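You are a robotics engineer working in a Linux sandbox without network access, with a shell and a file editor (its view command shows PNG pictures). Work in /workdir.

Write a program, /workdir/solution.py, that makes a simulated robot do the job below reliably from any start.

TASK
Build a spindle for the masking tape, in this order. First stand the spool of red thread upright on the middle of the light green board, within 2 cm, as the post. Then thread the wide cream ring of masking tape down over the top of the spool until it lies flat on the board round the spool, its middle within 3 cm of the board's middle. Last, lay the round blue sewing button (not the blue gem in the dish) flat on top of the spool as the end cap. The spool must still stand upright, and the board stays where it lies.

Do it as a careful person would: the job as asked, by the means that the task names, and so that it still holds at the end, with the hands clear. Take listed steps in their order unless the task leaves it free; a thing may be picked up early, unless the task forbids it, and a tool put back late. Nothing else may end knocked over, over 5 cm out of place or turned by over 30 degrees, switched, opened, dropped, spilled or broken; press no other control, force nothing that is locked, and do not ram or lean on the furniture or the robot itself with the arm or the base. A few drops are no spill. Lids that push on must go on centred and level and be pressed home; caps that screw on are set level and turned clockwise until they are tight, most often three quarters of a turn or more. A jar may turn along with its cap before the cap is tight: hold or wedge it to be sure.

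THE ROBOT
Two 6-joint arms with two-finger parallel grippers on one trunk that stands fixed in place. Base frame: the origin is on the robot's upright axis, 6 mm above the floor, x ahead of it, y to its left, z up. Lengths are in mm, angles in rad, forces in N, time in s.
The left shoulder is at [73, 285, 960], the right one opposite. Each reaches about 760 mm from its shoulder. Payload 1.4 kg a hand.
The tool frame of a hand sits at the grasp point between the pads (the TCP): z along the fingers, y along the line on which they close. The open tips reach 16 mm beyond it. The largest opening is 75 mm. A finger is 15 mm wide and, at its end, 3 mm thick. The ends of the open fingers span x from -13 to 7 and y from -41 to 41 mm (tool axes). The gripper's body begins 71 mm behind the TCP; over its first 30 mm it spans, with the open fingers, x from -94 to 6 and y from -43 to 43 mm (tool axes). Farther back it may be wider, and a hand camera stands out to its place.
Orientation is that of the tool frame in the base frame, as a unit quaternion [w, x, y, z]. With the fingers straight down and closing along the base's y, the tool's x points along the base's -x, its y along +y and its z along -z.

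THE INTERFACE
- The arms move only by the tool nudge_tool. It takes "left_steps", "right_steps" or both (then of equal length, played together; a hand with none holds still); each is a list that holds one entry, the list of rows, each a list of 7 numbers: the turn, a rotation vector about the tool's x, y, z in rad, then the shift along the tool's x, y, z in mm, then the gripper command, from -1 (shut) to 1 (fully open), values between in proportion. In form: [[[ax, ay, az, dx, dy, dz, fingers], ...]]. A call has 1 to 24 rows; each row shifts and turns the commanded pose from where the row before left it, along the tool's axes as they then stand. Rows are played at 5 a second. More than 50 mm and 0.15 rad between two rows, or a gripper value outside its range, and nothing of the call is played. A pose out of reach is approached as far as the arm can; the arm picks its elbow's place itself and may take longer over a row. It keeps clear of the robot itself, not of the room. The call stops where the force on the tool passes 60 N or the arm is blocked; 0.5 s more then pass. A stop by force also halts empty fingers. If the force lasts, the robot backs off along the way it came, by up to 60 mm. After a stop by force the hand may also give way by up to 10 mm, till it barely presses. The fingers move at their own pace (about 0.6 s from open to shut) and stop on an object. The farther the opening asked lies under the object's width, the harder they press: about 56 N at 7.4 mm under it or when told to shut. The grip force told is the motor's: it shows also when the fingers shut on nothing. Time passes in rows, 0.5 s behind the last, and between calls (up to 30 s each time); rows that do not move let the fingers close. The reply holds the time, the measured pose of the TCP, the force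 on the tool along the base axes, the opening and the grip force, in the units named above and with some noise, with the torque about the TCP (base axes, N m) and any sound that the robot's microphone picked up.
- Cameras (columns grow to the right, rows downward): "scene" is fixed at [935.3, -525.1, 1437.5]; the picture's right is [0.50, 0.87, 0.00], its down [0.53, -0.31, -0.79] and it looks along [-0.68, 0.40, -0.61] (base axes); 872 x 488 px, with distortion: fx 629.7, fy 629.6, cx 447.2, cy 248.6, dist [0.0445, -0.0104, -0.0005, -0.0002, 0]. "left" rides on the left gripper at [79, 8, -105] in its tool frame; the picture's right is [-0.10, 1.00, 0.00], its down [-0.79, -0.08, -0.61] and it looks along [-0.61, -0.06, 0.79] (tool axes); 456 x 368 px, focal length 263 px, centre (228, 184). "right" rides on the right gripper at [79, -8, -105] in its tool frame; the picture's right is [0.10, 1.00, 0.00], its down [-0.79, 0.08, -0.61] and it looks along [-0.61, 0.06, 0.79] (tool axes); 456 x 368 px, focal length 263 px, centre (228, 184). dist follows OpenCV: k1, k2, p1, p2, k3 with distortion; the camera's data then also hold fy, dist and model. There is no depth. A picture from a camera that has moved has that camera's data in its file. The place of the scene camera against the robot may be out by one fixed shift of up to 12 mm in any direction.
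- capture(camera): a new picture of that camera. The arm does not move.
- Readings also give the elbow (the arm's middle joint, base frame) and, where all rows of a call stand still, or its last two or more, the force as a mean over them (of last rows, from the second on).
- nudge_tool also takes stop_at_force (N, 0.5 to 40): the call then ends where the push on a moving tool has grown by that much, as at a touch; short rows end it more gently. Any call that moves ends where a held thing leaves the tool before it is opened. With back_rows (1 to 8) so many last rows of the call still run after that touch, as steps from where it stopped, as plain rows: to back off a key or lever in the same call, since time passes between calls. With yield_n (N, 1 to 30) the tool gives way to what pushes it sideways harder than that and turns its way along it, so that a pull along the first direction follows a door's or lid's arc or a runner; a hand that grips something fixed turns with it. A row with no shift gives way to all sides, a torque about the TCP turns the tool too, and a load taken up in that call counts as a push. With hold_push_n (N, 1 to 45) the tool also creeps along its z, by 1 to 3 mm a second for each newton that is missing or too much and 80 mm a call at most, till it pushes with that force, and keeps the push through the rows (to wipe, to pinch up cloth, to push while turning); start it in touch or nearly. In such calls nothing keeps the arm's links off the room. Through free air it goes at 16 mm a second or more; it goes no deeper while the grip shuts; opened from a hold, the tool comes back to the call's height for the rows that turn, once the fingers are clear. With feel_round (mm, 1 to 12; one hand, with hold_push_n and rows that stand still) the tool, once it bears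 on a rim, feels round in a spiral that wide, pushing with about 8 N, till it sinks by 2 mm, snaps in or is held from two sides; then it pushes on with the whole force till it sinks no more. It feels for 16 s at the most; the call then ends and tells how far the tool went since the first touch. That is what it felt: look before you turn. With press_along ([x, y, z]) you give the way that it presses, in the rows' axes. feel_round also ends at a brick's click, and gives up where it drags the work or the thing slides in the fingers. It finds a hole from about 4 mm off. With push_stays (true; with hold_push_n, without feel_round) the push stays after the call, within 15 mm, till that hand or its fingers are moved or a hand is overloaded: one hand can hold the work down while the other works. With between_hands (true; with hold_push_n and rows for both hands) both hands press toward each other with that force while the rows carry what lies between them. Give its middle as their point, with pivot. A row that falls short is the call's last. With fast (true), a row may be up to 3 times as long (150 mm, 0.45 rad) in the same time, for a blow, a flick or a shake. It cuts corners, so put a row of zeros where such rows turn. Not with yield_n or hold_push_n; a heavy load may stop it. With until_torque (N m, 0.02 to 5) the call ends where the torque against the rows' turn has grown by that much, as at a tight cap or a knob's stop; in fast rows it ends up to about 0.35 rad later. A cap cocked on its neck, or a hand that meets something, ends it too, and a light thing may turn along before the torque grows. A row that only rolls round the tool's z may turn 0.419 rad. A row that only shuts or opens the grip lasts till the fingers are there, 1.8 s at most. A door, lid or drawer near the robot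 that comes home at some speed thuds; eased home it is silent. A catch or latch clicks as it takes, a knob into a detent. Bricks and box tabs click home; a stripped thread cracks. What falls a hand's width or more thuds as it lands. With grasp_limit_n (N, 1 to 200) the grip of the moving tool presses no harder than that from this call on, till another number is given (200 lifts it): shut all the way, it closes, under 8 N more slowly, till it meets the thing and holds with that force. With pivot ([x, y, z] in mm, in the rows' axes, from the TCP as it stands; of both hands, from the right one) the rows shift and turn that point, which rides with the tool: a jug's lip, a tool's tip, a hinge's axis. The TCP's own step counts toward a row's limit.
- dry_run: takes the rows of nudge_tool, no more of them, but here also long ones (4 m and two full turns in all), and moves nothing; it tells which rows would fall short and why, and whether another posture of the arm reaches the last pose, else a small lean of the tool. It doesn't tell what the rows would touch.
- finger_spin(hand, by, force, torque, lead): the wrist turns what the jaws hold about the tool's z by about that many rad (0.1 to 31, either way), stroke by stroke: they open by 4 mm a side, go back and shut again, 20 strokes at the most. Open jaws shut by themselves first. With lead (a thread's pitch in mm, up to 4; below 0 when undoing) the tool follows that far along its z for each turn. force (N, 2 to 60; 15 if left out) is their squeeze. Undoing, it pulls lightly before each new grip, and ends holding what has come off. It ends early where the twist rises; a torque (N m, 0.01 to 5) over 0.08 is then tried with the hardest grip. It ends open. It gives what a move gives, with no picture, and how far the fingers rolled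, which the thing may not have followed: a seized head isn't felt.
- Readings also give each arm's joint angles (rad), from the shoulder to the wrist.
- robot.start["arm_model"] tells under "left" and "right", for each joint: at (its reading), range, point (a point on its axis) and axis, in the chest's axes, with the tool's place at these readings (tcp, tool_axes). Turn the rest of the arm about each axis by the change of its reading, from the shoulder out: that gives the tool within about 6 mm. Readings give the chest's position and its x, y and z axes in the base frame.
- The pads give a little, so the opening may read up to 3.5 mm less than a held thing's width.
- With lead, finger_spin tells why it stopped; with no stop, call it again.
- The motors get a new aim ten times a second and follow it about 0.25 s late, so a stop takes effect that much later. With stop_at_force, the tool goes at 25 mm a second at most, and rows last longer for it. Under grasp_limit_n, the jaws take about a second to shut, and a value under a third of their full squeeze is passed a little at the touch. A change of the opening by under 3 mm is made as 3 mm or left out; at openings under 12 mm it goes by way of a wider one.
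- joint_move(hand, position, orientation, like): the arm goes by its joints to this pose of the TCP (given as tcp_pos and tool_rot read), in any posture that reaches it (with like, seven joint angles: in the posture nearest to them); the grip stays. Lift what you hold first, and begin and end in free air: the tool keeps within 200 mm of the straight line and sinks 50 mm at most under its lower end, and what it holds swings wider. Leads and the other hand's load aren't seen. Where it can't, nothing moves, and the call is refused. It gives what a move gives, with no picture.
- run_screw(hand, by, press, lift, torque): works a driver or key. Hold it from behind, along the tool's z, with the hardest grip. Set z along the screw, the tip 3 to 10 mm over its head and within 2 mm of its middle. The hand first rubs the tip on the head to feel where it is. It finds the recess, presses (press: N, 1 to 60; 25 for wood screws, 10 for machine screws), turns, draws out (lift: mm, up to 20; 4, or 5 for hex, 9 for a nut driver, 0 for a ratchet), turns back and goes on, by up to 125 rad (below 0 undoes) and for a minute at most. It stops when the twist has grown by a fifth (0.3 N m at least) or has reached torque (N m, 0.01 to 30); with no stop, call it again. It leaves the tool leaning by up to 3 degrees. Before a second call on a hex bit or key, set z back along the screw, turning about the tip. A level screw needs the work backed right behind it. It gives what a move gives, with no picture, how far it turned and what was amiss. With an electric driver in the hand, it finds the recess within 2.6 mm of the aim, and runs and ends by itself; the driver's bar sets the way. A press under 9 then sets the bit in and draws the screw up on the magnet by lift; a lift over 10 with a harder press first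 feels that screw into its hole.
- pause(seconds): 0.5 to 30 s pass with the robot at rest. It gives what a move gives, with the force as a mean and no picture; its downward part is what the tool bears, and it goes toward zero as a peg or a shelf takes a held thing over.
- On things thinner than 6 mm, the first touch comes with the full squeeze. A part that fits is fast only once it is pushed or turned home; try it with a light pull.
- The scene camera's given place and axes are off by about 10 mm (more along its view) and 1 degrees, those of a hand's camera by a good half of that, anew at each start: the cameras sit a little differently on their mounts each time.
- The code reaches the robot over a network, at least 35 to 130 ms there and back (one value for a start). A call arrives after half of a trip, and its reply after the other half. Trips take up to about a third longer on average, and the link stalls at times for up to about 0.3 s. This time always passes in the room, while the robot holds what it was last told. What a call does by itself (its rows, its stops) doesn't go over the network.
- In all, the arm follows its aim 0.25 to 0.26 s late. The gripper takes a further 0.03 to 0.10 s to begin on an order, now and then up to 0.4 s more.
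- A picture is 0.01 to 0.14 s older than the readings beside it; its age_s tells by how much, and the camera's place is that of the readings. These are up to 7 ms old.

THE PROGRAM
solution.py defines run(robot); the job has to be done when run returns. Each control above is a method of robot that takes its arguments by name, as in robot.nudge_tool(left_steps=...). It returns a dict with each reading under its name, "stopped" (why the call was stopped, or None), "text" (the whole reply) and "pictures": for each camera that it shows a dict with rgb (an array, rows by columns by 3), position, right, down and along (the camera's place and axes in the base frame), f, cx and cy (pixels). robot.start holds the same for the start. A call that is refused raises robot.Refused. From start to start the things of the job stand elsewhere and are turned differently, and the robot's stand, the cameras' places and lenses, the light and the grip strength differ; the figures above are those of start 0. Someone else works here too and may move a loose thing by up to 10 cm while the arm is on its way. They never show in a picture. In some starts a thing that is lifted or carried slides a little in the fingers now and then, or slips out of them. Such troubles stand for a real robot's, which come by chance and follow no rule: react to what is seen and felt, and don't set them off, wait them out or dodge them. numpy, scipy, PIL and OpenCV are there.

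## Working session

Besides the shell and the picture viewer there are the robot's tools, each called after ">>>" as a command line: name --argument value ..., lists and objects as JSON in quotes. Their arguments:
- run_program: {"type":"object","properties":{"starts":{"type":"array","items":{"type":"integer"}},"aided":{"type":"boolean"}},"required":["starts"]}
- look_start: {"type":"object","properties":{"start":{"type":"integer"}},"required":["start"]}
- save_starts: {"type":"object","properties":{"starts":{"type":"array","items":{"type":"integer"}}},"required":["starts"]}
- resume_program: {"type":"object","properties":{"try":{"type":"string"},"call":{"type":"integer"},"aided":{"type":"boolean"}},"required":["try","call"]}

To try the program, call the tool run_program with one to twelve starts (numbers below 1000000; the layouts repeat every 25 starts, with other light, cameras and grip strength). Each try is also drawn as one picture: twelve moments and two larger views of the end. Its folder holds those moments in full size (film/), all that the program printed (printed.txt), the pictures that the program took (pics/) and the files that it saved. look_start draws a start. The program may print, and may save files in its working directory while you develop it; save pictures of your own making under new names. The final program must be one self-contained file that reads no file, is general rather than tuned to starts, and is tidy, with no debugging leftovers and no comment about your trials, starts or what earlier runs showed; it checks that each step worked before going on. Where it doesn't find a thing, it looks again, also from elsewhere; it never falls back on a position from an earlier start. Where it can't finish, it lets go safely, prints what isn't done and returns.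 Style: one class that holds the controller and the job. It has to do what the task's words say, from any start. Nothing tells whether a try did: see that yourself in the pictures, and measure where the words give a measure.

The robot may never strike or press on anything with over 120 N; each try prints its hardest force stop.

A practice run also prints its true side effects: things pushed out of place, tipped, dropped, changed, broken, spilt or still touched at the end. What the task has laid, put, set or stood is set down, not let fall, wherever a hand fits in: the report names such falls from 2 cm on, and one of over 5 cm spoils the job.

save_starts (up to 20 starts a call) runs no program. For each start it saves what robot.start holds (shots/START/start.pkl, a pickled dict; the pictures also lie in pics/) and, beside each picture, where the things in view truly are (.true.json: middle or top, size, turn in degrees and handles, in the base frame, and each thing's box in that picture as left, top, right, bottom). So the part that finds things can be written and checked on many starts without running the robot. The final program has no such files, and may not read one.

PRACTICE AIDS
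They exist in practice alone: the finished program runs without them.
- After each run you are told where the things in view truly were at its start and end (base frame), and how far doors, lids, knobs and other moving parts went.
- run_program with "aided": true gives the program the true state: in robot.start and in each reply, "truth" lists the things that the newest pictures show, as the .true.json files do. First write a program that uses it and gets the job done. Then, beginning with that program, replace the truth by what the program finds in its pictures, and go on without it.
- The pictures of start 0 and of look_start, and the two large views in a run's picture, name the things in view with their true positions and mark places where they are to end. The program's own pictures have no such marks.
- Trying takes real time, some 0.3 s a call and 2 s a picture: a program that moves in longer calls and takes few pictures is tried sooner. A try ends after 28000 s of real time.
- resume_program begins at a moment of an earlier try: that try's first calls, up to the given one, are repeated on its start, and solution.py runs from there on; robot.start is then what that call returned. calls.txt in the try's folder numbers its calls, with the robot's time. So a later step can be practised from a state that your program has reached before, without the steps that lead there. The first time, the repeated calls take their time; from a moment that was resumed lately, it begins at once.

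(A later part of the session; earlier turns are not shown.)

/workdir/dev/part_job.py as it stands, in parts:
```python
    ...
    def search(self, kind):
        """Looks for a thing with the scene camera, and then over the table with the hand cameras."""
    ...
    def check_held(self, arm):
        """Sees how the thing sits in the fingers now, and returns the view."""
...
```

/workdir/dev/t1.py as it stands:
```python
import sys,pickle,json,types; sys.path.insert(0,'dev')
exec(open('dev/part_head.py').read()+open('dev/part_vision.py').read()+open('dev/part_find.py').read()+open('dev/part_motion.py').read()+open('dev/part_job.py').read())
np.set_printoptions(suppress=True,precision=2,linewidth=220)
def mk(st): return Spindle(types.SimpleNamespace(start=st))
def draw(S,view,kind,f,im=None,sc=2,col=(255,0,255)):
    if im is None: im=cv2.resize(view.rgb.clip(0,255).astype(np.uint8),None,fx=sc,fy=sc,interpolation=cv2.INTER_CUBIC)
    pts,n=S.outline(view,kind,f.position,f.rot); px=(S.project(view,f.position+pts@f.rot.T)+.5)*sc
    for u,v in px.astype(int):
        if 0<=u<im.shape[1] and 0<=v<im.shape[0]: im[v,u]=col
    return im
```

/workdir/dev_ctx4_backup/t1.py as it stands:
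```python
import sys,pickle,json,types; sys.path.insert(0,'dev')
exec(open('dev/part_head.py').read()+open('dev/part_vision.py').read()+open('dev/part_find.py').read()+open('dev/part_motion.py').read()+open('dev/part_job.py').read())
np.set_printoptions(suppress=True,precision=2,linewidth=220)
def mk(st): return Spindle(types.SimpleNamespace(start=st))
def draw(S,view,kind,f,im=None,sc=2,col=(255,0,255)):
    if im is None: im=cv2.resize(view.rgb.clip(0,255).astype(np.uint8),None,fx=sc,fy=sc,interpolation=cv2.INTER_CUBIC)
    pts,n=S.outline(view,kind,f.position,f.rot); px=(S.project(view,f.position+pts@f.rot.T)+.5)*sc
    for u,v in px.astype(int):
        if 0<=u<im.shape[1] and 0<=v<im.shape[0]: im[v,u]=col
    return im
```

```bash
cd /workdir && cut -c1-220 runs/016_start61/trace.txt | grep -v "settle" | head -150
```

```text
#1 look -> view1 spool[115.0 -147.0 -0.5] t0 tape[69.0 -361.0 -0.5] t0 button[-59.0 259.0 0.3] t0
#1 fit board -> <[470.0 18.4 783.1] tilt 1.7 s0.94/0.91> 
#1 sight(view1, tape) -> <[533.3 -334.5 784.8] tilt 0.0 s1.00/0.99> 
#1 sight(view1, spool) -> <[579.3 -122.5 783.1] tilt 0.0 s0.90/0.90> 
#1 sight(view1, button) -> <[412.4 269.7 783.1] tilt 0.0 s1.00/1.00> 
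#1 t0 transfer(spool)
  #1 plan(spool, [579.3 -122.5 783.1], [470.0 18.4 787.1]) -> (right, 0.38, -1.00) 
  #1 t0 calibrate(right)
    #3 travel(left, [300.4 300.0 974.1], R(p2.9), pace=40) -> None calls 1 err [0.733 2.148 -0.012]
    #4 travel(right, [356.7 -58.7 997.1], R(p17.7), pace=40) -> None calls 1 err [-1.643 1.719 -1.713]
    #5 look -> view5 spool[585.0 -128.6 782.6] t0 tape[539.0 -342.6 782.6] t0 button[411.0 277.4 783.4] t0
    #5 fit board -> <[473.1 61.8 783.7] tilt 1.7 s0.99/0.97> 
    #5 solve_errors -> [-3.3, -1.1, 1.1, 1.6, -0.4, -2.0, -0.0, 0.0, 0.0, 1.0, -8.1, 0.6, 6.7, -0.3, -4.5] misfit 4.0 n 1 tips 1 
    #6 travel(right, [434.4 -41.7 954.8], R(p10.0), pace=40) -> None calls 1 err [1.555 -1.454 -2.141]
    #7 look -> view7 spool[585.0 -128.6 782.6] t0 tape[539.0 -342.6 782.6] t0 button[411.0 277.4 783.4] t0
    #7 fit board -> <[475.4 19.3 783.5] tilt 0.3 s1.00/0.62> 
    #7 solve_errors -> [-1.5, 0.3, -3.1, 5.4, -0.1, -0.4, -0.7, -0.2, -0.3, 7.3, -18.3, -12.0, 7.8, -0.2, -3.8] misfit 4.2 n 2 tips 2 
    #8 travel(right, [326.6 -3.4 954.6], R(p26.3), pace=40) -> None calls 1 err [-0.725 -1.275 -0.388]
    #9 look -> view9 spool[585.0 -128.6 782.6] t0 tape[539.0 -342.6 782.6] t0 button[411.0 277.4 783.4] t0
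    #9 fit board -> <[477.3 21.3 783.9] tilt 0.4 s0.98/0.98> 
    #9 solve_errors -> [-1.0, 1.6, -0.7, 0.4, -0.4, -0.1, -0.4, 1.5, 0.1, 1.6, -28.9, 11.8, 7.4, 0.9, -4.2] misfit 5.6 n 3 tips 3 
    #10 travel(right, [367.9 -50.0 908.6], R(p32.9), pace=40) -> None calls 1 err [0.357 -0.298 -0.166]
    #11 look -> view11 spool[585.0 -128.6 782.6] t0 tape[539.0 -342.6 782.6] t0 button[411.0 277.4 783.4] t0
    #11 fit board -> <[470.4 15.6 783.5] tilt 0.3 s0.98/0.77> 
    #11 solve_errors -> [0.1, 1.1, -1.7, 1.9, -0.4, 0.8, -0.3, 1.4, 0.6, 9.6, -33.5, 4.8, 7.5, 1.5, -4.3] misfit 7.8 n 4 tips 4 
    #12 travel(right, [435.2 2.3 904.4], R(p10.0), pace=40) -> None calls 1 err [-0.264 0.168 -1.173]
    #13 look -> view13 spool[585.0 -128.6 782.6] t0 tape[539.0 -342.6 782.6] t0 button[411.0 277.4 783.4] t0
    #13 fit board -> <[474.3 19.3 785.9] tilt 0.9 s0.99/0.68> 
    #13 solve_errors -> [0.6, 0.9, -2.6, 2.1, -0.4, 1.0, 0.8, 1.7, 0.2, 10.1, -37.8, 6.6, 7.9, 2.7, -4.4] misfit 14.9 n 5 tips 5 
#13 t17 free_hands()
#13 t17 transfer(spool)
  #13 plan(spool, [579.3 -122.5 783.1], [470.0 18.4 787.1]) -> (right, 0.38, -1.00) 
  #13 t17 pick(right, spool, 0.38, -1.00)
    #15 travel(right, [534.6 -137.8 927.0], R(p22.0), clearance=10, pace=30) -> None calls 1 err [0.485 -1.441 -0.578]
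    #16 look -> view16 spool[585.0 -128.6 782.6] t0 tape[539.0 -342.6 782.6] t0 button[411.0 277.4 783.4] t0
    #16 sight(view16, spool, [579.3 -122.5 783.1], 140, False) -> <[586.8 -130.9 782.2] tilt 0.0 s0.88/0.88> 
    #17 travel(right, [566.8 -137.3 861.1], R(p22.0), clearance=10, pace=12) -> None calls 1 err [-0.003 2.084 2.815]
    #18 look -> view18 spool[585.0 -128.6 782.6] t0 tape[539.0 -342.6 782.6] t0 button[411.0 277.4 783.4] t0
    #18 sight(view18, spool, [586.8 -130.9 782.2], 140, False) -> <[584.6 -130.8 780.4] tilt 0.0 s0.91/0.91> 
    #19 move(right, [571.7 -134.9 846.8], R(p22.0), tolerance=4) -> None calls 1 err [0.235 1.006 1.599]
    #26 move(right, [582.4 -131.5 813.0], R(p22.0), tolerance=2.00) -> None calls 7 err [0.881 -0.458 2.302]
    #27 look -> view27 spool[585.0 -128.6 782.6] t0 tape[539.0 -342.6 782.6] t0 button[411.0 277.4 783.4] t0
    #27 sight(view27, spool, [584.6 -130.8 780.4], 140, False) -> <[582.7 -131.2 781.0] tilt 0.0 s0.92/0.91> 
    #28 grip(right, 22.00) -> 26.30 
    #29 move(right, [581.8 -131.9 845.5], R(p21.7)) -> None calls 1 err [-2.1 -0.6 -3.1]
      #30 look -> view30 spool[583.0 -130.6 812.6] t1 tape[539.0 -342.6 782.6] t0 button[411.0 277.4 783.4] t0
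      #30 fit spool -> <[581.8 -132.1 809.0] tilt 2.6 s1.00/0.62> 
    #30 check_held(right) -> view30 tool [9.9 -0.2 32.0] world <[581.8 -132.1 809.0] tilt 2.6> w 26.3
  #30 t40 stand_spool(right)
    #31 travel(right, [467.6 16.9 846.6], R(p22.0), clearance=16, pace=18) -> None calls 1 err [-0.764 -0.337 -2.516]
      #32 look -> view32 spool[472.0 17.4 811.6] t1 tape[539.0 -342.6 782.6] t0 button[411.0 277.4 783.4] t0
      #32 fit spool -> <[469.1 18.4 809.9] tilt 2.4 s1.00/0.68> 
    #32 check_held(right) -> view32 tool [10.0 0.1 32.8] world <[469.1 18.4 809.9] tilt 2.4> w 26.3
      #32 fit board -> <[467.3 19.2 780.7] tilt 0.2 s0.95/0.33> 
    #32 true_up(view32) -> True 
    #33 move(right, [467.6 16.5 831.3], R(p22.0), tolerance=4) -> None calls 1 err [0.256 -0.520 1.897]
      #34 look -> view34 spool[472.0 18.4 799.6] t0 tape[539.0 -342.6 782.6] t0 button[411.0 277.4 783.4] t0
      #34 fit spool -> <[470.4 18.1 798.8] tilt 2.3 s1.00/0.67> 
    #34 check_held(right) -> view34 tool [9.8 0.1 33.1] world <[470.4 18.1 798.8] tilt 2.3> w 26.3
      #35 move(right, [467.9 16.0 820.6], R(p22.0), pace=4) -> None calls 1 err [-1.914 -0.303 1.952]
    #39 lower(right, 821.55) -> None calls 5 at [470.7 16.4 820.4] F [-5.5, -5.0, -0.2] lag [0.003 -0.002 0.000 -0.001 0.001 0.000]
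      #41 move(right, [456.4 6.5 869.9], R(p22.6)) -> None calls 1 err [0.069 0.480 -1.221]
  #41 t54 inspect(right, (spool))
    #42 travel(right, [430.0 -1.7 905.6], R(p19.7), pace=40) -> None calls 1 err [-2.730 -1.546 0.841]
    #43 look -> view43 spool[473.0 20.4 786.6] t0 tape[539.0 -342.6 782.6] t0 button[411.0 277.4 783.4] t0
      #43 fit board -> <[470.5 17.6 783.5] tilt 0.4 s0.99/0.57> 
    #43 true_up(view43) -> True 
    #43 sight(view43, spool, [470.0 18.4 787.1]) -> <[474.4 21.4 787.1] tilt 0.0 s0.88/0.88> 
#43 t56 free_hands()
#43 t56 transfer(tape)
  #43 plan(tape, [533.3 -334.5 784.8], [474.4 21.4 787.1]) -> (right, 0.38, -1.00) 
  #43 t56 pick(right, tape, 0.38, -1.00)
    #45 travel(right, [485.5 -288.9 917.2], R(p22.0), clearance=10, pace=30) -> None calls 1 err [-0.143 -0.476 1.006]
    #46 look -> view46 spool[473.0 20.4 786.6] t0 tape[539.0 -342.6 782.6] t0 button[411.0 277.4 783.4] t0
    #46 sight(view46, tape, [533.3 -334.5 784.8], 140, False) -> <[546.3 -346.3 787.3] tilt 0.0 s0.93/0.91> 
    #47 travel(right, [525.9 -299.5 854.7], R(p22.0), clearance=10, pace=12) -> None calls 1 err [-1.446 0.267 0.416]
    #48 look -> view48 spool[473.0 20.4 786.6] t0 tape[621.0 -355.6 782.6] t0 button[411.0 277.4 783.4] t0
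    #48 sight(view48, tape, [546.3 -346.3 787.3], 140, False) -> <[623.5 -357.7 784.3] tilt 0.0 s0.92/0.79> 
    XX #48 pick InterruptedError('the tape is not where it was')
#48 t64 free_hands()
  #50 move(right, [517.3 -298.6 893.1], R(p21.8), pace=15) -> None calls 1 err [-1.653 -0.692 0.883]
#50 t67 transfer(tape)
  #50 plan(tape, [623.5 -357.7 784.3], [474.4 21.4 787.1]) -> (right, 0.42, -1.00) 
  #50 t67 pick(right, tape, 0.42, -1.00)
    #52 travel(right, [574.1 -309.9 915.0], R(p24.0), clearance=10, pace=30) -> None calls 1 err [-1.786 -0.405 -1.424]
    #53 look -> view53 spool[473.0 20.4 786.6] t0 tape[621.0 -355.6 782.6] t0 button[411.0 277.4 783.4] t0
    #53 sight(view53, tape, [623.5 -357.7 784.3], 140, False) -> <[626.1 -359.4 783.2] tilt 0.0 s0.94/0.94> 
    #54 travel(right, [605.3 -312.1 849.9], R(p24.0), clearance=10, pace=12) -> None calls 1 err [0.673 0.147 0.025]
    #55 look -> view55 spool[473.0 20.4 786.6] t0 tape[621.0 -355.6 782.6] t0 button[411.0 277.4 783.4] t0
    #55 sight(view55, tape, [626.1 -359.4 783.2], 140, False) -> <[625.6 -358.4 781.1] tilt 0.0 s0.93/0.90> 
    #56 move(right, [612.9 -311.3 835.6], R(p24.0), tolerance=4) -> None calls 1 err [-0.859 -1.292 0.219]
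    #57 move(right, [625.1 -311.6 802.2], R(p24.0), tolerance=2.00) -> None calls 1 err [-1.434 -0.433 0.027]
    #58 look -> view58 spool[473.0 20.4 786.6] t0 tape[621.0 -355.6 782.6] t0 button[411.0 277.4 783.4] t0
    #58 sight(view58, tape, [625.6 -358.4 781.1], 140, False) -> <[624.7 -358.3 779.8] tilt 0.0 s0.83/0.69> 
    #59 grip(right, 35.00) -> 17.90 
    #60 move(right, [626.8 -311.0 831.7], R(p24.6)) -> None calls 1 err [-6.7 0.4 -7.7]
      #61 look -> view61 spool[473.0 20.4 786.6] t0 tape[617.0 -354.6 803.6] t2 button[411.0 277.4 783.4] t0
      #61 fit tape -> <[620.4 -356.4 802.4] tilt 2.1 s0.95/0.80> 
    #61 check_held(right) -> view61 tool [7.2 -45.8 20.3] world <[620.4 -356.4 802.4] tilt 2.1> w 17.9
  #61 t81 thread_tape(right)
    #62 travel(right, [509.8 -38.0 835.1], R(p24.6), clearance=16, pace=18) -> None calls 1 err [-3.9 1.2 -4.1]
      #63 look -> view63 spool[454.0 47.4 786.6] t0 tape[534.0 -73.6 791.6] t1 button[411.0 277.4 783.4] t0
      #63 fit tape -> <[534.3 -73.0 791.5] tilt 1.0 s0.93/0.76> 
    #63 check_held(right) -> view63 tool [9.8 -46.2 37.9] world <[534.3 -73.0 791.5] tilt 1.0> w 15.4
      #63 fit board -> <[450.4 26.9 782.7] tilt 1.9 s0.55/0.11> 
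    #63 true_up(view63) -> False 
    #63 sight(view63, spool, [474.4 21.4 787.1], within=20) -> None 
    XX #63 thread_tape InterruptedError('the spool is not where it was')
#63 t86 free_hands()
  #63 t86 put_aside(right, [624.7 -358.3 779.8])
    #64 travel(right, [619.6 -312.2 848.8], R(p23.4), clearance=16, pace=18) -> None calls 1 err [-5.2 -2.9 -5.6]
      #65 look -> view65 spool[454.0 47.4 786.6] t0 tape[614.0 -357.6 803.6] t3 button[411.0 277.4 783.4] t0
      #65 fit tape -> <[618.8 -360.4 802.4] tilt 2.3 s0.94/0.85> 
    #65 check_held(right) -> view65 tool [10.2 -45.3 39.8] world <[618.8 -360.4 802.4] tilt 2.3> w 15.4
    #68 move(right, [619.1 -312.3 829.7], R(p23.8), tolerance=4) -> None calls 3 err [-0.951 -0.219 -2.229]
      #69 look -> view69 spool[454.0 47.4 786.6] t0 tape[619.0 -358.6 788.6] t1 button[411.0 277.4 783.4] t0
      #69 fit tape -> <[623.3 -358.2 787.3] tilt 0.9 s0.93/0.79> 
    #69 check_held(right) -> view69 tool [10.3 -45.3 39.8] world <[623.3 -358.2 787.3] tilt 0.9> w 15.4
      #70 move(right, [618.1 -312.5 818.8], R(p23.2), pace=4) -> None calls 1 err [1.671 -0.313 2.402]
    #74 lower(right, 819.79) -> None calls 5 at [620.3 -313.1 820.8] F [2.6, 0.3, -0.6] lag [0.001 -0.004 0.001 -0.010 0.001 0.000]
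      #76 move(right, [601.7 -311.9 869.7], R(p24.5)) -> None calls 1 err [4.3 -1.3 2.8]
#76 t103 transfer(spool)
  #76 t103 search(spool)
    #77 look -> view77 spool[454.0 47.4 786.6] t0 tape[621.0 -359.6 782.6] t0 button[411.0 277.4 783.4] t0
    #77 sight(view77, spool) -> <[450.2 49.5 787.1] tilt 0.0 s0.86/0.86> 
#77 t103 free_hands()
  #79 move(right, [600.6 -313.6 893.1], R(p25.1), pace=15) -> None calls 1 err [-2.385 0.833 -1.006]
#79 t107 transfer(spool)
  #79 plan(spool, [450.2 49.5 787.1], [470.0 18.4 787.1]) -> (left, 0.17, 1.00) 
  #79 t107 calibrate(left)
    #81 travel(right, [312.4 -337.9 982.9], R(p2.9), pace=40) -> None calls 1 err [-1.735 1.128 2.122]
    #82 travel(left, [359.5 85.1 1001.4], R(p15.7), pace=40) -> None calls 1 err [-2.211 -1.073 0.000]
    #83 look -> view83 spool[454.0 47.4 786.6] t0 tape[621.0 -359.6 782.6] t0 button[411.0 277.4 783.4] t0
    #83 fit board -> <[450.3 39.2 778.8] tilt 4.2 s1.00/0.74> 
    #83 solve_errors -> [2.7, 6.6, -5.4, 2.4, 4.2, 6.9, 0.2, -0.1, 0.0, 16.3, -30.4, 18.3, 0.4, 3.4, -7.0] misfit 6.3 n 1 tips 1 
    #84 travel(left, [424.9 15.3 962.3], R(p2.0), pace=40) -> None calls 1 err [-0.129 0.786 -1.817]
    #85 look -> view85 spool[454.0 47.4 786.6] t0 tape[621.0 -359.6 782.6] t0 button[411.0 277.4 783.4] t0
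    #85 fit board -> <[465.2 25.3 771.5] tilt 0.8 s0.99/0.78> 
    #85 solve_errors -> [1.6, -0.6, 1.3, 2.2, 3.8, 5.8, -0.1, 0.4, 0.5, 35.8, -53.6, 4.9, -0.8, 3.2, -7.6] misfit 6.7 n 2 tips 2 
    #86 travel(left, [404.3 118.0 972.8], R(p18.3), pace=40) -> None calls 1 err [0.131 -0.073 -0.386]
    #87 look -> view87 spool[454.0 47.4 786.6] t0 tape[621.0 -359.6 782.6] t0 button[411.0 277.4 783.4] t0
    #87 fit board -> <[470.7 21.2 779.8] tilt 0.9 s0.99/0.68> 
    #87 solve_errors -> [0.1, -1.9, 0.7, 3.6, 3.1, 4.1, 1.0, 0.1, 1.7, 33.6, -63.2, -1.0, 0.3, 2.2, -7.1] misfit 6.8 n 3 tips 3 
    #88 travel(left, [384.5 67.9 927.6], R(p22.9), pace=40) -> None calls 1 err [-1.038 -0.611 1.428]
    #89 look -> view89 spool[454.0 47.4 786.6] t0 tape[621.0 -359.6 782.6] t0 button[411.0 277.4 783.4] t0
    #89 fit board -> <[469.0 17.0 781.8] tilt 0.5 s0.99/0.72> 
    #89 solve_errors -> [-1.7, -1.3, 0.3, 3.8, 2.9, 2.3, 0.7, -0.3, 2.1, 26.1, -72.7, -1.4, 0.2, 2.7, -7.1] misfit 7.8 n 4 tips 4 
    #90 travel(left, [452.9 20.8 908.6], R(p0.0), pace=40) -> None calls 1 err [2.071 1.204 -1.846]
    #91 look -> view91 spool[454.0 47.4 786.6] t0 tape[621.0 -359.6 782.6] t0 button[411.0 277.4 783.4] t0
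    #91 fit board -> <[470.4 17.1 783.9] tilt 0.2 s0.99/0.59> 
```

```bash
cd /workdir && grep -n "calibrate(left" runs/016_start56/trace.txt; awk '/calibrate\(left/{f=1} f' runs/016_start56/trace.txt | cut -c1-220 | grep -v "settle\|travel" | head -70
```

```text
160:  #88 t121 calibrate(left)
  #88 t121 calibrate(left)
    #90 move(right, [552.1 37.9 926.6], R(p43.2), pace=15) -> None calls 1 err [2.0 1.3 5.3]
    #94 look -> view94 spool[618.4 66.8 820.1] t0 tape[618.4 73.8 820.1] t0 button[642.4 307.8 816.9] t0
    #94 fit board -> <[628.5 106.7 769.8] tilt 20.5 s0.33/0.33> 
    #96 look -> view96 spool[618.4 66.8 820.1] t0 tape[618.4 73.8 820.1] t0 button[642.4 307.8 816.9] t0
    #96 fit board -> <[626.9 107.9 777.1] tilt 21.1 s0.41/0.41> 
    #98 look -> view98 spool[618.4 66.8 820.1] t0 tape[618.4 73.8 820.1] t0 button[642.4 307.8 816.9] t0
    #98 fit board -> <[647.9 164.8 795.4] tilt 33.6 s0.37/0.26> 
    #100 look -> view100 spool[618.4 66.8 820.1] t0 tape[618.4 73.8 820.1] t0 button[642.4 307.8 816.9] t0
    #100 fit board -> <[789.6 -37.5 670.5] tilt 7.7 s0.32/0.32> 
    #102 look -> view102 spool[618.4 66.8 820.1] t0 tape[618.4 73.8 820.1] t0 button[642.4 307.8 816.9] t0
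    #102 fit board -> <[618.4 141.8 809.1] tilt 29.9 s0.58/0.32> 
    #104 look -> view104 spool[618.4 66.8 820.1] t0 tape[618.4 73.8 820.1] t0 button[642.4 307.8 816.9] t0
    #104 fit board -> <[621.3 70.0 816.6] tilt 0.5 s0.96/0.96> 
    #107 look -> view107 spool[618.4 66.8 820.1] t0 tape[618.4 73.8 820.1] t0 button[642.4 307.8 816.9] t0
    #107 fit board -> <[625.7 110.0 772.2] tilt 21.7 s0.41/0.41> 
    #109 look -> view109 spool[618.4 66.8 820.1] t0 tape[618.4 73.8 820.1] t0 button[642.4 307.8 816.9] t0
    #109 fit board -> <[632.4 105.8 770.2] tilt 20.4 s0.43/0.43> 
    #111 look -> view111 spool[618.4 66.8 820.1] t0 tape[618.4 73.8 820.1] t0 button[642.4 307.8 816.9] t0
    #111 fit board -> <[648.1 169.6 798.4] tilt 35.1 s0.37/0.26> 
    #113 look -> view113 spool[618.4 66.8 820.1] t0 tape[618.4 73.8 820.1] t0 button[642.4 307.8 816.9] t0
    #113 fit board -> <[630.2 123.1 780.9] tilt 17.7 s0.27/0.23> 
    #115 look -> view115 spool[618.4 66.8 820.1] t0 tape[618.4 73.8 820.1] t0 button[642.4 307.8 816.9] t0
    #115 fit board -> <[616.8 142.5 808.5] tilt 28.6 s0.60/0.32> 
    #117 look -> view117 spool[618.4 66.8 820.1] t0 tape[618.4 73.8 820.1] t0 button[642.4 307.8 816.9] t0
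    #117 fit board -> <[621.5 68.8 817.7] tilt 0.5 s0.96/0.96> 
    #120 look -> view120 spool[618.4 66.8 820.1] t0 tape[618.4 73.8 820.1] t0 button[642.4 307.8 816.9] t0
    #120 fit board -> <[626.0 104.8 769.2] tilt 20.5 s0.33/0.33> 
    #122 look -> view122 spool[618.4 66.8 820.1] t0 tape[618.4 73.8 820.1] t0 button[642.4 307.8 816.9] t0
    #122 fit board -> <[630.2 106.4 773.4] tilt 20.7 s0.42/0.42> 
    #124 look -> view124 spool[618.4 66.8 820.1] t0 tape[618.4 73.8 820.1] t0 button[642.4 307.8 816.9] t0
    #124 fit board -> <[649.0 167.7 797.5] tilt 35.4 s0.38/0.26> 
    #126 look -> view126 spool[618.4 66.8 820.1] t0 tape[618.4 73.8 820.1] t0 button[642.4 307.8 816.9] t0
    #126 fit board -> <[637.3 116.0 776.2] tilt 17.1 s0.26/0.24> 
    #128 look -> view128 spool[618.4 66.8 820.1] t0 tape[618.4 73.8 820.1] t0 button[642.4 307.8 816.9] t0
    #128 fit board -> <[625.8 112.8 788.1] tilt 26.1 s0.38/0.24> 
    #130 look -> view130 spool[618.4 66.8 820.1] t0 tape[618.4 73.8 820.1] t0 button[642.4 307.8 816.9] t0
    #130 fit board -> <[621.1 70.7 815.8] tilt 0.4 s0.95/0.95> 
    XX #130 calibrate RuntimeError("the left hand's camera does not find the board")
```

```bash
cd /workdir && cat > dev/y1.py <<'EOF'
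import re,glob,sys,numpy as np
for d in sorted(sum([glob.glob('runs/%s_*'%a) for a in sys.argv[1:]],[])):
    seq=[];kind=None;out=[]
    for l in open(d+'/trace.txt'):
        m=re.search(r't(\d+) pick\((\w+), (\w+), ([\d.]+)',l)
        if m: kind=m[3]; seq=[]; pitch=m[4]
        m=re.search(r'#(\d+) check_held.*tool \[(.*?)\].*tilt ([\d.]+)> w ([\d.]+)',l)
        if m:
            p=np.array(m[2].split(),float)
            if seq and (np.linalg.norm(p-seq[-1][0])>3 or abs(float(m[3])-seq[-1][1])>6): out.append('%s p%s #%s slid %s tilt %s->%s w %s'%(kind,pitch,m[1],np.round(p-seq[-1][0],1),seq[-1][1],m[3],m[4]))
            seq.append((p,float(m[3])))
        m=re.search(r'XX #(\d+) (\w+) .*slipped',l)
        if m: out.append('%s p%s #%s OUT in %s'%(kind,pitch,m[1],m[2]))
    if out: print(d,*out,sep='\n   ')
EOF
python dev/y1.py 010 013 014 016
```

```text
runs/010_start11
   tape p0.35 #48 OUT in move
   tape p0.35 #61 OUT in move
   tape p0.35 #76 OUT in travel
runs/010_start5
   button p0.24 #126 slid [-3.2  0.4 -0.4] tilt 0.5->1.5 w 20.5
runs/010_start6
   spool p0.91 #27 slid [-4.3  0.3  5.6] tilt 3.8->10.5 w 26.6
runs/013_start12
   button p0.28 #175 OUT in move
runs/013_start14
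   spool p0.80 #26 slid [-3.8  0.2  3.3] tilt 1.1->8.9 w 26.7
runs/013_start27
   button p0.28 #99 OUT in move
runs/013_start32
   button p0.56 #122 slid [-3.4 -3.3 -0.5] tilt 20.8->13.0 w 20.5
   button p0.56 #124 slid [-0.3 -0.1  0.5] tilt 13.0->1.3 w 20.5
runs/014_start28
   spool p0.66 #31 slid [-3.5  0.1  2.6] tilt 5.2->6.0 w 26.7
runs/014_start31
   spool p0.91 #29 slid [-3.4  0.4  4.8] tilt 6.4->11.8 w 26.7
runs/014_start34
   spool p0.59 #26 slid [ 0.7 -0.2  3.3] tilt 4.9->4.5 w 27.0
   tape p0.63 #62 slid [-2.8 -0.8  4.1] tilt 1.2->2.5 w 17.1
runs/014_start39
   spool p0.80 #28 slid [-3.6  0.4  3.8] tilt 3.6->10.5 w 26.3
   spool p0.80 #30 slid [ 3.5 -0.4 -3.7] tilt 10.5->3.0 w 26.3
   spool p0.80 #57 slid [-3.7  0.4  3.6] tilt 2.0->10.0 w 26.6
   spool p0.80 #59 slid [ 3.4 -0.3 -3.1] tilt 10.0->2.1 w 26.6
   spool p0.87 #115 slid [-0.1  0.   5. ] tilt 9.6->9.7 w 26.3
   spool p0.87 #117 slid [ 6.9 -0.5 -3.9] tilt 9.7->7.1 w 26.0
   spool p0.93 #143 slid [-4.4  0.3  6.8] tilt 6.6->9.2 w 26.3
   spool p0.93 #145 slid [ 3.4 -0.2 -5.6] tilt 9.2->7.3 w 26.3
   spool p0.94 #169 slid [ 4.  -0.2 -0.2] tilt 8.7->3.4 w 26.6
   spool p0.94 #173 slid [ 1.8 -0.3 -3.5] tilt 2.7->2.6 w 26.6
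   spool p0.94 #206 slid [-0.5 -0.3  3.7] tilt 7.4->6.6 w 26.0
runs/016_start31
   spool p0.89 #36 slid [-5.1  0.6  7. ] tilt 2.4->8.6 w 26.7
runs/016_start33
   tape p0.35 #47 OUT in move
   tape p0.35 #70 slid [3.1 0.  6.6] tilt 3.0->1.0 w 15.6
runs/016_start39
   spool p0.80 #26 slid [-3.7  0.3  4. ] tilt 0.5->8.1 w 26.9
runs/016_start56
   spool p0.91 #31 slid [-2.7  0.4  3.7] tilt 4.6->8.6 w 26.7
   tape p0.91 #52 OUT in move
runs/016_start61
   tape p0.42 #63 slid [ 2.6 -0.4 17.6] tilt 2.1->1.0 w 15.4
   tape p0.42 #299 OUT in travel
   tape p0.35 #315 slid [ 5.5  1.6 18.3] tilt 1.2->1.9 w 15.1
runs/016_start64
   spool p0.84 #28 slid [-4.4  0.1  5.3] tilt 3.6->10.2 w 26.1
```

```bash
cd /workdir && head -30 runs/016_start56/trace.txt | cut -c1-200; python dev/show.py 3 runs/016_start56 1 94 96 98 100 102
```

```text
#1 look -> view1 spool[125.0 -346.0 -0.5] t0 tape[4.0 -396.0 -0.5] t0 button[21.0 238.0 0.3] t0
#1 fit board -> <[621.4 69.8 816.6] tilt 0.5 s0.97/0.97> 
#1 sight(view1, button) -> <[642.8 305.8 816.6] tilt 0.0 s1.00/1.00> 
#1 sight(view1, tape) -> <[619.6 -315.3 815.2] tilt 0.0 s0.91/0.91> 
  #1 fit spool -> <[651.3 574.5 816.7] tilt 0.0 s0.36/0.36> 
#1 sight(view1, spool) -> <[739.9 -266.8 816.6] tilt 0.0 s0.86/0.86> 
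#1 t0 transfer(spool)
  #1 plan(spool, [739.9 -266.8 816.6], [621.4 69.8 820.6]) -> (right, 0.91, -1.00) 
  #1 t0 calibrate(right)
    #3 travel(left, [300.1 300.0 974.2], R(p2.9), pace=40) -> None calls 1 err [0.249 0.472 1.223]
    #4 travel(right, [462.8 -24.5 990.8], R(p31.7), pace=40) -> None calls 1 err [-1.078 1.788 -1.135]
    #5 look -> view5 spool[746.4 -276.2 816.1] t0 tape[625.4 -326.2 816.1] t0 button[642.4 307.8 816.9] t0
    #5 fit board -> <[594.1 116.3 778.0] tilt 2.4 s0.98/0.82> 
    #5 solve_errors -> [-5.5, -2.4, -1.7, 3.4, -2.4, -0.7, -0.1, -0.0, 0.0, 7.6, -5.4, 10.7, 1.8, -1.1, 0.7] misfit 3.6 n 1 tips 1 
    #6 travel(right, [553.7 -39.7 949.4], R(p32.0), pace=40) -> None calls 1 err [0.281 -1.344 0.663]
    #7 look -> view7 spool[746.4 -276.2 816.1] t0 tape[625.4 -326.2 816.1] t0 button[642.4 307.8 816.9] t0
    #7 fit board -> <[629.4 69.5 827.0] tilt 1.7 s0.98/0.60> 
    #7 solve_errors -> [-1.0, -1.0, -4.3, 3.8, 0.2, 3.1, 1.0, -0.3, -0.2, 16.9, -38.4, 14.7, 1.6, -1.7, 0.6] misfit 4.1 n 2 tips 2 
    #8 travel(right, [423.8 52.0 921.0], R(p48.3), pace=40) -> None calls 1 err [0.9 1.6 5.9]
    #9 look -> view9 spool[746.4 -276.2 816.1] t0 tape[625.4 -326.2 816.1] t0 button[642.4 307.8 816.9] t0
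    #9 fit board -> <[626.5 78.8 817.4] tilt 0.3 s0.98/0.98> 
    #9 solve_errors -> [-1.0, -2.1, 0.9, -1.2, 0.2, 3.0, 1.8, 0.1, 0.1, 15.3, -39.2, 35.6, 2.0, -1.3, 0.8] misfit 4.8 n 3 tips 2 
    #10 travel(right, [485.0 -9.9 906.6], R(p52.9), pace=40) -> None calls 1 err [0.658 0.227 2.599]
    #11 look -> view11 spool[746.4 -276.2 816.1] t0 tape[625.4 -326.2 816.1] t0 button[642.4 307.8 816.9] t0
    #11 fit board -> <[622.1 68.8 817.4] tilt 0.2 s0.99/0.91> 
    #11 solve_errors -> [-0.5, -2.4, 0.8, -1.0, 0.3, 3.3, 1.9, 0.1, 0.6, 19.3, -41.9, 34.2, 2.2, -0.9, 0.8] misfit 4.6 n 4 tips 2 
    #12 travel(right, [547.2 31.1 911.8], R(p34.0), pace=40) -> None calls 1 err [-1.116 -0.941 1.201]
    #13 look -> view13 spool[746.4 -276.2 816.1] t0 tape[625.4 -326.2 816.1] t0 button[642.4 307.8 816.9] t0
    #13 fit board -> <[621.9 69.8 814.0] tilt 0.4 s0.98/0.54> 
    #13 solve_errors -> [-0.4, -0.8, 0.9, -1.3, 0.4, 3.5, 0.7, -0.4, 1.3, 18.6, -43.3, 36.2, 2.3, -1.1, 0.9] misfit 4.4 n 5 tips 3 
```

View /tmp/m.png

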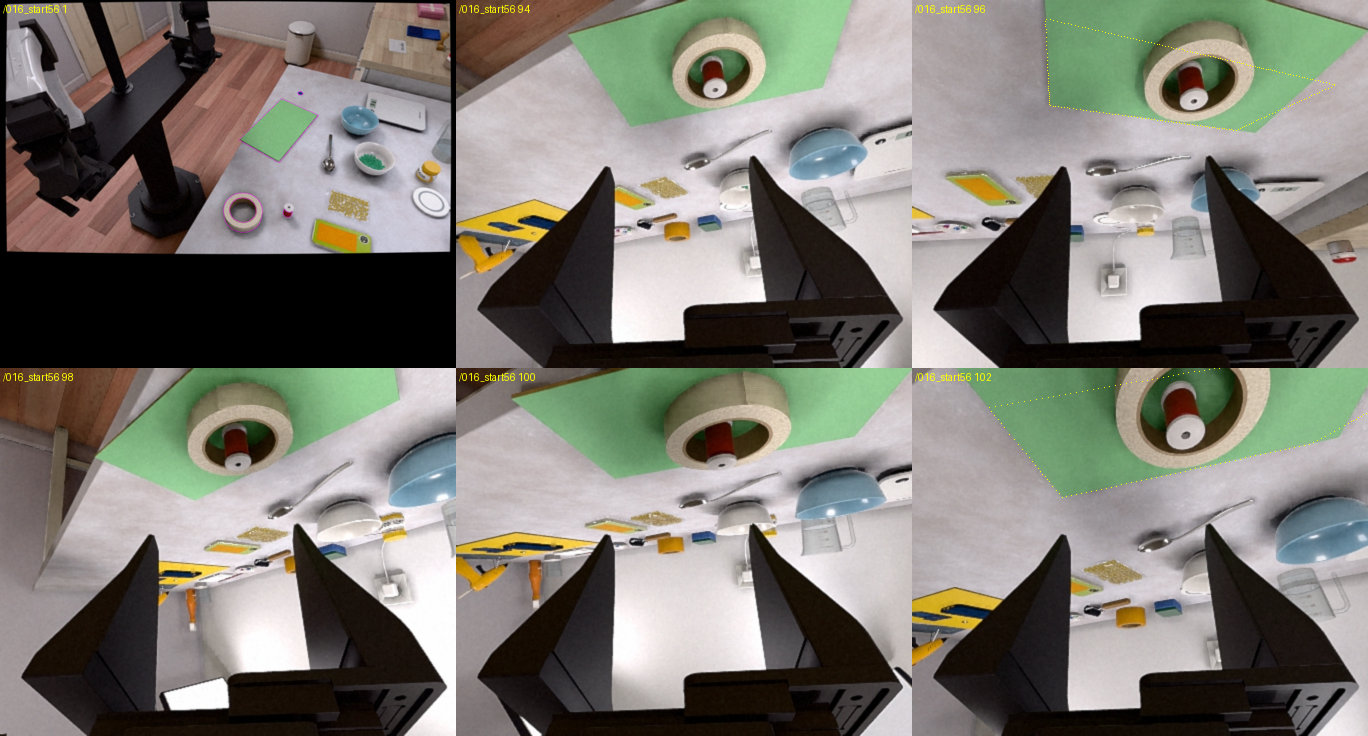

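```bash
cd /workdir && for s in 84 51; do echo == $s; awk '/pick\(left, button/{f=1} f' runs/016_start$s/trace.txt | sed 's/spool\[[^]]*\] t0 tape\[[^]]*\] t0//' | cut -c1-190 | grep -v "settle\|travel\|fit " | head -62; done
```

```text
== 84
  #91 t123 pick(left, button, 0.63, 1.00)
    #94 look -> view94  button[698.8 236.6 792.1] t0
    #94 sight(view94, button, [698.3 237.2 792.8], 140, False) -> <[696.0 238.5 795.0] tilt 0.0 s1.00/1.00> 
    #96 look -> view96  button[698.8 236.6 792.1] t0
    #96 sight(view96, button, [696.0 238.5 795.0], 140, False) -> <[692.8 237.3 794.2] tilt 0.0 s1.00/1.00> 
    #97 move(left, [674.7 239.1 840.9], R(p36.0), tolerance=4) -> None calls 1 err [2.746 0.550 2.116]
    #98 move(left, [692.2 237.4 815.6], R(p36.0), tolerance=2.00) -> None calls 1 err [-0.759 0.843 0.647]
      #99 move(left, [691.5 238.2 809.6], R(p36.1), pace=4) -> None calls 1 err [0.884 -1.302 1.368]
    #104 lower(left, 810.65, patience=5) -> None calls 6 at [695.1 237.9 808.4] F [-12.6, 1.2, 0.8] lag [0.001 0.004 0.003 -0.004 -0.001 0.000]
    #105 look -> view105  button[698.8 236.6 792.1] t0
    #105 sight(view105, button, [692.8 237.3 792.0], 140, True) -> <[691.9 237.4 791.6] tilt 0.0 s0.99/0.99> 
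    #108 move(left, [687.2 237.8 813.1], R(p36.0), tolerance=2.00) -> None calls 3 err [-1.926 -0.193 -0.518]
      #109 move(left, [685.3 237.7 807.1], R(p35.2), pace=4) -> None calls 1 err [1.5 -0.2 3.5]
    #114 lower(left, 808.05, patience=5) -> None calls 6 at [686.3 237.6 808.1] F [-1.2, 0.1, 0.9] lag [0.001 0.004 -0.003 0.001 -0.001 0.000]
    #115 look -> view115  button[698.8 236.6 792.1] t0
    #115 sight(view115, button, [691.9 237.4 791.6], 140, True) -> <[696.8 235.5 791.6] tilt 0.0 s0.98/0.98> 
    #118 move(left, [695.3 235.6 813.1], R(p36.0), tolerance=2.00) -> None calls 3 err [0.692 -0.267 0.091]
      #119 move(left, [696.0 235.3 807.1], R(p36.1), pace=4) -> None calls 1 err [0.339 0.299 -1.303]
    #122 lower(left, 808.11, patience=5) -> None calls 4 at [696.2 235.6 807.6] F [-7.4, -0.3, -0.3] lag [0.001 0.004 0.001 -0.007 -0.001 0.000]
    #123 look -> view123  button[698.8 236.6 792.1] t0
    #123 sight(view123, button, [696.8 235.5 791.2], 140, True) -> <[696.2 235.7 791.1] tilt 0.0 s1.00/1.00> 
    #124 grip(left, 18.00) -> 0.00 
    XX #124 pick InterruptedError('the fingers missed the button')
#124 t161 free_hands()
  #126 move(left, [671.5 237.7 902.8], R(p36.9), pace=15) -> None calls 1 err [-1.803 1.516 -2.839]
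#126 t164 transfer(button)
  #126 plan(button, [696.2 235.7 791.1], [594.0 18.2 840.2]) -> (left, 0.63, 1.00) 
  #126 t164 pick(left, button, 0.63, 1.00)
    #129 look -> view129  button[700.8 236.6 792.1] t0
    #129 sight(view129, button, [696.2 235.7 791.1], 140, False) -> <[697.9 237.3 793.5] tilt 0.0 s1.00/1.00> 
    #131 look -> view131  button[700.8 236.6 792.1] t0
    #131 sight(view131, button, [697.9 237.3 793.5], 140, False) -> <[694.7 238.9 793.4] tilt 0.0 s1.00/1.00> 
    #132 move(left, [676.6 240.7 840.1], R(p36.0), tolerance=4) -> None calls 1 err [1.527 -0.757 -0.214]
    #133 move(left, [694.1 239.0 814.8], R(p36.0), tolerance=2.00) -> None calls 1 err [0.468 -0.665 -0.680]
      #134 move(left, [694.6 238.3 808.8], R(p36.3), pace=4) -> None calls 1 err [0.804 -0.079 1.600]
    #140 lower(left, 809.82, patience=5) -> None calls 7 at [696.1 237.9 808.6] F [-7.4, 0.4, -0.3] lag [0.000 0.002 0.007 -0.011 -0.003 -0.001]
    #141 look -> view141  button[700.8 236.6 792.1] t0
    #141 sight(view141, button, [694.7 238.9 792.1], 140, True) -> <[696.1 238.4 792.0] tilt 0.0 s1.00/1.00> 
    #142 grip(left, 18.00) -> 20.80 
    #143 move(left, [696.9 237.1 839.0], R(p36.9)) -> None calls 1 err [0.110 0.601 -1.949]
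      #144 look -> view144  button[700.8 235.6 820.1] t0
    #144 check_held(left) -> view144 tool [10.5 0.3 13.8] world <[696.9 238.0 819.7] tilt 1.1> w 20.8
  #144 t184 lay_button(left)
      #146 look -> view146  button[598.8 16.6 853.1] t1
    #146 check_held(left) -> view146 tool [10.1 0.2 14.5] world <[595.5 18.1 854.7] tilt 1.5> w 20.8
    #146 true_up(view146) -> True 
    #146 sight(view146, spool, [594.0 18.2 796.8], within=20) -> <[593.0 18.6 798.3] tilt 0.0 s0.95/0.92> 
    #148 move(left, [592.6 18.6 866.0], R(p36.0), tolerance=1.80, pace=4) -> None calls 2 err [-1.203 -0.023 -1.415]
      #149 look -> view149  button[594.8 16.6 845.1] t1
    #149 check_held(left) -> view149 tool [9.8 0.2 15.1] world <[592.2 18.3 846.6] tilt 1.2> w 20.8
    #149 true_up(view149) -> True 
    #149 sight(view149, spool, [593.0 18.6 796.8], within=20) -> <[592.9 19.2 798.7] tilt 0.0 s0.97/0.91> 
    #150 move(left, [592.0 19.4 862.1], R(p36.0), tolerance=1.80, pace=4) -> None calls 1 err [0.540 0.259 0.641]
      #151 look -> view151  button[595.8 17.6 843.1] t1
    #151 check_held(left) -> view151 tool [9.6 0.1 15.6] world <[593.8 19.1 844.5] tilt 0.3> w 20.8
    #151 true_up(view151) -> True 
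    #151 sight(view151, spool, [592.9 19.2 796.8], within=20) -> <[592.8 19.5 799.0] tilt 0.0 s0.99/0.84> 
      #153 move(left, [568.4 32.2 906.2], R(p35.9)) -> None calls 1 err [-0.204 1.014 -0.373]
  #153 t196 inspect(left, (spool, tape, button))
    #155 look -> view155  button[595.8 17.6 839.1] t0
    #155 true_up(view155) -> True 
    #155 sight(view155, spool, [591.8 15.6 796.8]) -> <[594.2 18.3 797.0] tilt 0.0 s0.95/0.88> 
== 51
  #89 t124 pick(left, button, 0.35, 1.00)
    #92 look -> view92  button[523.6 280.8 794.6] t0
    #92 sight(view92, button, [530.2 278.8 795.3], 140, False) -> <[523.8 281.2 793.7] tilt 0.0 s1.00/1.00> 
    #94 look -> view94  button[523.6 280.8 794.6] t0
    #94 sight(view94, button, [523.8 281.2 793.7], 140, False) -> <[527.8 281.4 790.0] tilt 0.0 s0.87/0.87> 
    #95 move(left, [516.9 281.8 841.3], R(p20.0), tolerance=4) -> None calls 1 err [2.721 -0.866 1.625]
    #102 move(left, [527.1 281.4 812.1], R(p20.0), tolerance=2.00) -> None calls 7 err [2.683 -0.100 -0.021]
      #103 move(left, [529.8 281.3 806.1], R(p21.3), pace=4) -> None calls 1 err [-0.2 -0.1 5.5]
    #112 lower(left, 807.09, patience=5) -> None calls 10 at [529.7 282.6 811.5] F [-6.5, -0.6, -0.1] lag [0.001 -0.000 0.003 -0.007 0.001 -0.001]
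    #113 look -> view113  button[523.6 280.8 794.6] t0
    #113 sight(view113, button, [527.8 281.4 794.5], 140, True) -> <[522.2 281.6 794.5] tilt 0.0 s0.89/0.89> 
    #114 move(left, [521.1 280.3 816.6], R(p20.0), tolerance=2.00) -> None calls 1 err [0.125 -0.047 -0.007]
      #115 move(left, [521.3 280.3 810.6], R(p20.0), pace=4) -> None calls 1 err [0.598 -0.598 2.840]
    #119 lower(left, 811.57, patience=5) -> None calls 5 at [522.7 279.8 813.2] F [6.8, -0.5, -2.5] lag [-0.001 -0.002 0.005 -0.002 -0.000 -0.001]
    #120 look -> view120  button[523.6 280.8 794.6] t0
    #120 sight(view120, button, [522.2 281.6 796.1], 140, True) -> <[521.4 278.6 796.1] tilt 0.0 s0.95/0.95> 
    #122 move(left, [519.1 279.1 818.2], R(p20.0), tolerance=2.00) -> None calls 2 err [0.291 0.968 0.560]
      #123 move(left, [519.4 280.0 812.2], R(p19.6), pace=4) -> None calls 1 err [2.5 -0.7 3.3]
    #129 lower(left, 813.20, patience=5) -> None calls 7 at [523.7 280.0 813.4] F [5.6, 0.1, -1.0] lag [-0.001 -0.003 0.007 0.000 -0.001 -0.001]
    #130 look -> view130  button[523.6 280.8 794.6] t0
    #130 sight(view130, button, [521.4 278.6 796.4], 140, True) -> <[521.3 279.3 796.4] tilt 0.0 s0.97/0.97> 
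    #131 move(left, [515.9 279.3 818.4], R(p20.0), tolerance=2.00) -> None calls 1 err [0.098 0.515 -0.118]
      #132 move(left, [516.0 279.8 812.4], R(p20.0), pace=4) -> None calls 1 err [3.5 -0.3 5.2]
    #137 lower(left, 813.42, patience=5) -> None calls 6 at [517.1 280.2 812.5] F [-5.0, 1.3, 0.2] lag [0.001 -0.004 0.005 -0.005 0.001 -0.001]
    #138 look -> view138  button[523.6 280.8 794.6] t0
    #138 sight(view138, button, [521.3 279.3 795.4], 140, True) -> <[520.7 279.2 795.4] tilt 0.0 s1.00/1.00> 
    #141 move(left, [518.7 278.9 817.5], R(p20.0), tolerance=2.00) -> None calls 3 err [1.449 1.008 1.216]
      #142 move(left, [520.2 279.9 811.5], R(p20.1), pace=4) -> None calls 1 err [0.110 -1.900 0.893]
    #146 lower(left, 812.48, patience=5) -> None calls 5 at [521.2 279.8 812.1] F [-1.1, -0.9, -0.2] lag [-0.001 -0.003 0.002 -0.002 0.001 -0.001]
    #147 look -> view147  button[523.6 280.8 794.6] t0
    #147 sight(view147, button, [520.7 279.2 795.0], 140, True) -> <[522.6 279.6 795.0] tilt 0.0 s0.96/0.96> 
    #148 grip(left, 18.00) -> 21.00 
    #149 move(left, [521.3 281.0 842.4], R(p20.8)) -> None calls 1 err [0.509 -0.966 0.750]
      #150 look -> view150  button[524.6 282.8 825.6] t0
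    #150 check_held(left) -> view150 tool [4.5 0.4 16.8] world <[523.6 280.5 825.8] tilt 3.9> w 21.0
  #150 t191 lay_button(left)
      #152 look -> view152  button[487.6 -12.2 860.6] t0
    #152 check_held(left) -> view152 tool [4.4 0.1 16.7] world <[483.8 -12.9 860.8] tilt 2.1> w 21.0
    #152 true_up(view152) -> True 
    #152 sight(view152, spool, [483.1 -11.7 799.3], within=20) -> <[482.5 -11.6 800.2] tilt 0.0 s0.97/0.86> 
    #156 move(left, [481.2 -10.7 867.4], R(p20.0), tolerance=1.80, pace=4) -> None calls 4 err [0.104 -0.189 0.612]
      #157 look -> view157  button[483.6 -14.2 848.6] t1
    #157 check_held(left) -> view157 tool [4.3 0.0 16.8] world <[482.6 -11.9 850.7] tilt 1.8> w 21.0
    #157 true_up(view157) -> True 
    #157 sight(view157, spool, [482.5 -11.6 799.3], within=20) -> <[482.4 -11.5 800.5] tilt 0.0 s0.94/0.86> 
    #158 move(left, [481.1 -10.6 863.3], R(p20.0), tolerance=1.80, pace=4) -> None calls 1 err [0.752 -0.271 -1.431]
      #159 look -> view159  button[483.6 -13.2 842.6] t1
    #159 check_held(left) -> view159 tool [4.4 0.1 16.7] world <[483.2 -11.7 844.7] tilt 1.9> w 21.0
    #159 true_up(view159) -> True 
    #159 sight(view159, spool, [482.4 -11.5 799.3], within=20) -> <[482.2 -11.7 800.7] tilt 0.0 s0.95/0.85> 
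      #161 move(left, [468.2 -0.8 908.7], R(p19.7)) -> None calls 1 err [2.5 -1.2 3.2]
  #161 t207 inspect(left, (spool, tape, button))
    #163 look -> view163  button[483.6 -13.2 841.6] t0
    #163 true_up(view163) -> True 
    #163 sight(view163, spool, [483.6 -12.2 799.3]) -> <[482.9 -11.7 799.7] tilt 0.0 s0.90/0.90> 
    #163 sight(view163, tape, [482.9 -11.7 799.7]) -> <[478.6 -5.3 800.9] tilt 0.0 s0.86/0.86> 
    #163 sight(view163, button, [482.9 -11.7 842.7]) -> <[483.7 -12.3 842.9] tilt 0.0 s0.98/0.98> 
#163 t208 free_hands()
```

```bash
cd /workdir && grep -H "sight(view" runs/016_*/trace.txt | grep -v start61 | grep -E "None|s0\.[0-7]" | sed 's/runs\///; s/\/trace.txt: */ /' | cut -c1-200; grep -B3 "XX" runs/016_start31/trace.txt | cut -c1-200
```

```text
016_start31 #1 sight(view1, tape) -> <[581.9 -285.7 787.3] tilt 0.0 s0.76/0.75> 
016_start31 #95 sight(view95, spool, [579.0 104.9 789.5]) -> <[582.0 109.7 790.0] tilt 0.0 s0.66/0.65> 
016_start31 #95 sight(view95, tape, [582.0 109.7 790.0]) -> <[577.4 114.3 790.1] tilt 0.0 s0.71/0.71> 
016_start31 #112 sight(view112, tape, [580.7 104.4 789.7]) -> <[575.2 111.3 791.2] tilt 0.0 s0.77/0.73> 
016_start31 #157 sight(view157, tape, [580.8 104.3 789.7]) -> <[576.1 111.1 790.6] tilt 0.0 s0.78/0.77> 
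016_start33 #45 sight(view45, tape, [549.9 -403.1 783.8], 140, False) -> <[549.4 -401.5 783.1] tilt 0.0 s0.77/0.56> 
016_start33 #59 sight(view59, tape, [550.8 -401.0 784.2], 140, False) -> <[550.1 -400.4 783.5] tilt 0.0 s0.75/0.54> 
016_start56 #88 sight(view88, spool, [621.4 69.8 820.6]) -> <[620.8 67.7 821.1] tilt 0.0 s0.71/0.71> 
016_start56 #88 sight(view88, tape, [620.8 67.7 821.1]) -> <[617.6 71.8 821.8] tilt 0.0 s0.71/0.71> 
016_start57 #1 sight(view1, tape) -> <[499.2 -274.6 770.6] tilt 0.0 s0.79/0.67> 
016_start57 #78 sight(view78, tape, [559.2 -30.3 772.6]) -> <[557.6 -22.6 773.7] tilt 0.0 s0.77/0.75> 
016_start58 #144 sight(view144, spool, [498.1 -4.9 793.4]) -> <[502.0 -3.4 793.3] tilt 0.0 s0.78/0.74> 
016_start62 #53 sight(view53, tape, [530.7 -517.4 794.9], 140, False) -> <[531.5 -515.9 794.3] tilt 0.0 s0.73/0.64> 
016_start62 #73 sight(view73, spool, [451.8 -6.6 795.3]) -> <[458.0 -1.7 795.4] tilt 0.0 s0.79/0.79> 
016_start62 #113 sight(view113, button, [475.1 282.4 790.2], 140, True) -> <[474.9 281.5 790.1] tilt 0.0 s0.79/0.79> 
    #116 travel(left, [560.3 344.3 843.3], R(p32.0), clearance=10, pace=12) -> None calls 1 err [-5.7 -1.1 -5.3]
    #117 look -> view117 spool[579.0 104.9 789.0] t0 tape[577.0 110.9 789.0] t0 button[608.0 393.9 785.8] t0
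    #117 sight(view117, button, [586.9 346.6 784.1], 140, False) -> <[594.6 397.5 782.0] tilt 0.0 s1.00/1.00> 
    XX #117 pick InterruptedError('the button is not where it was')
```

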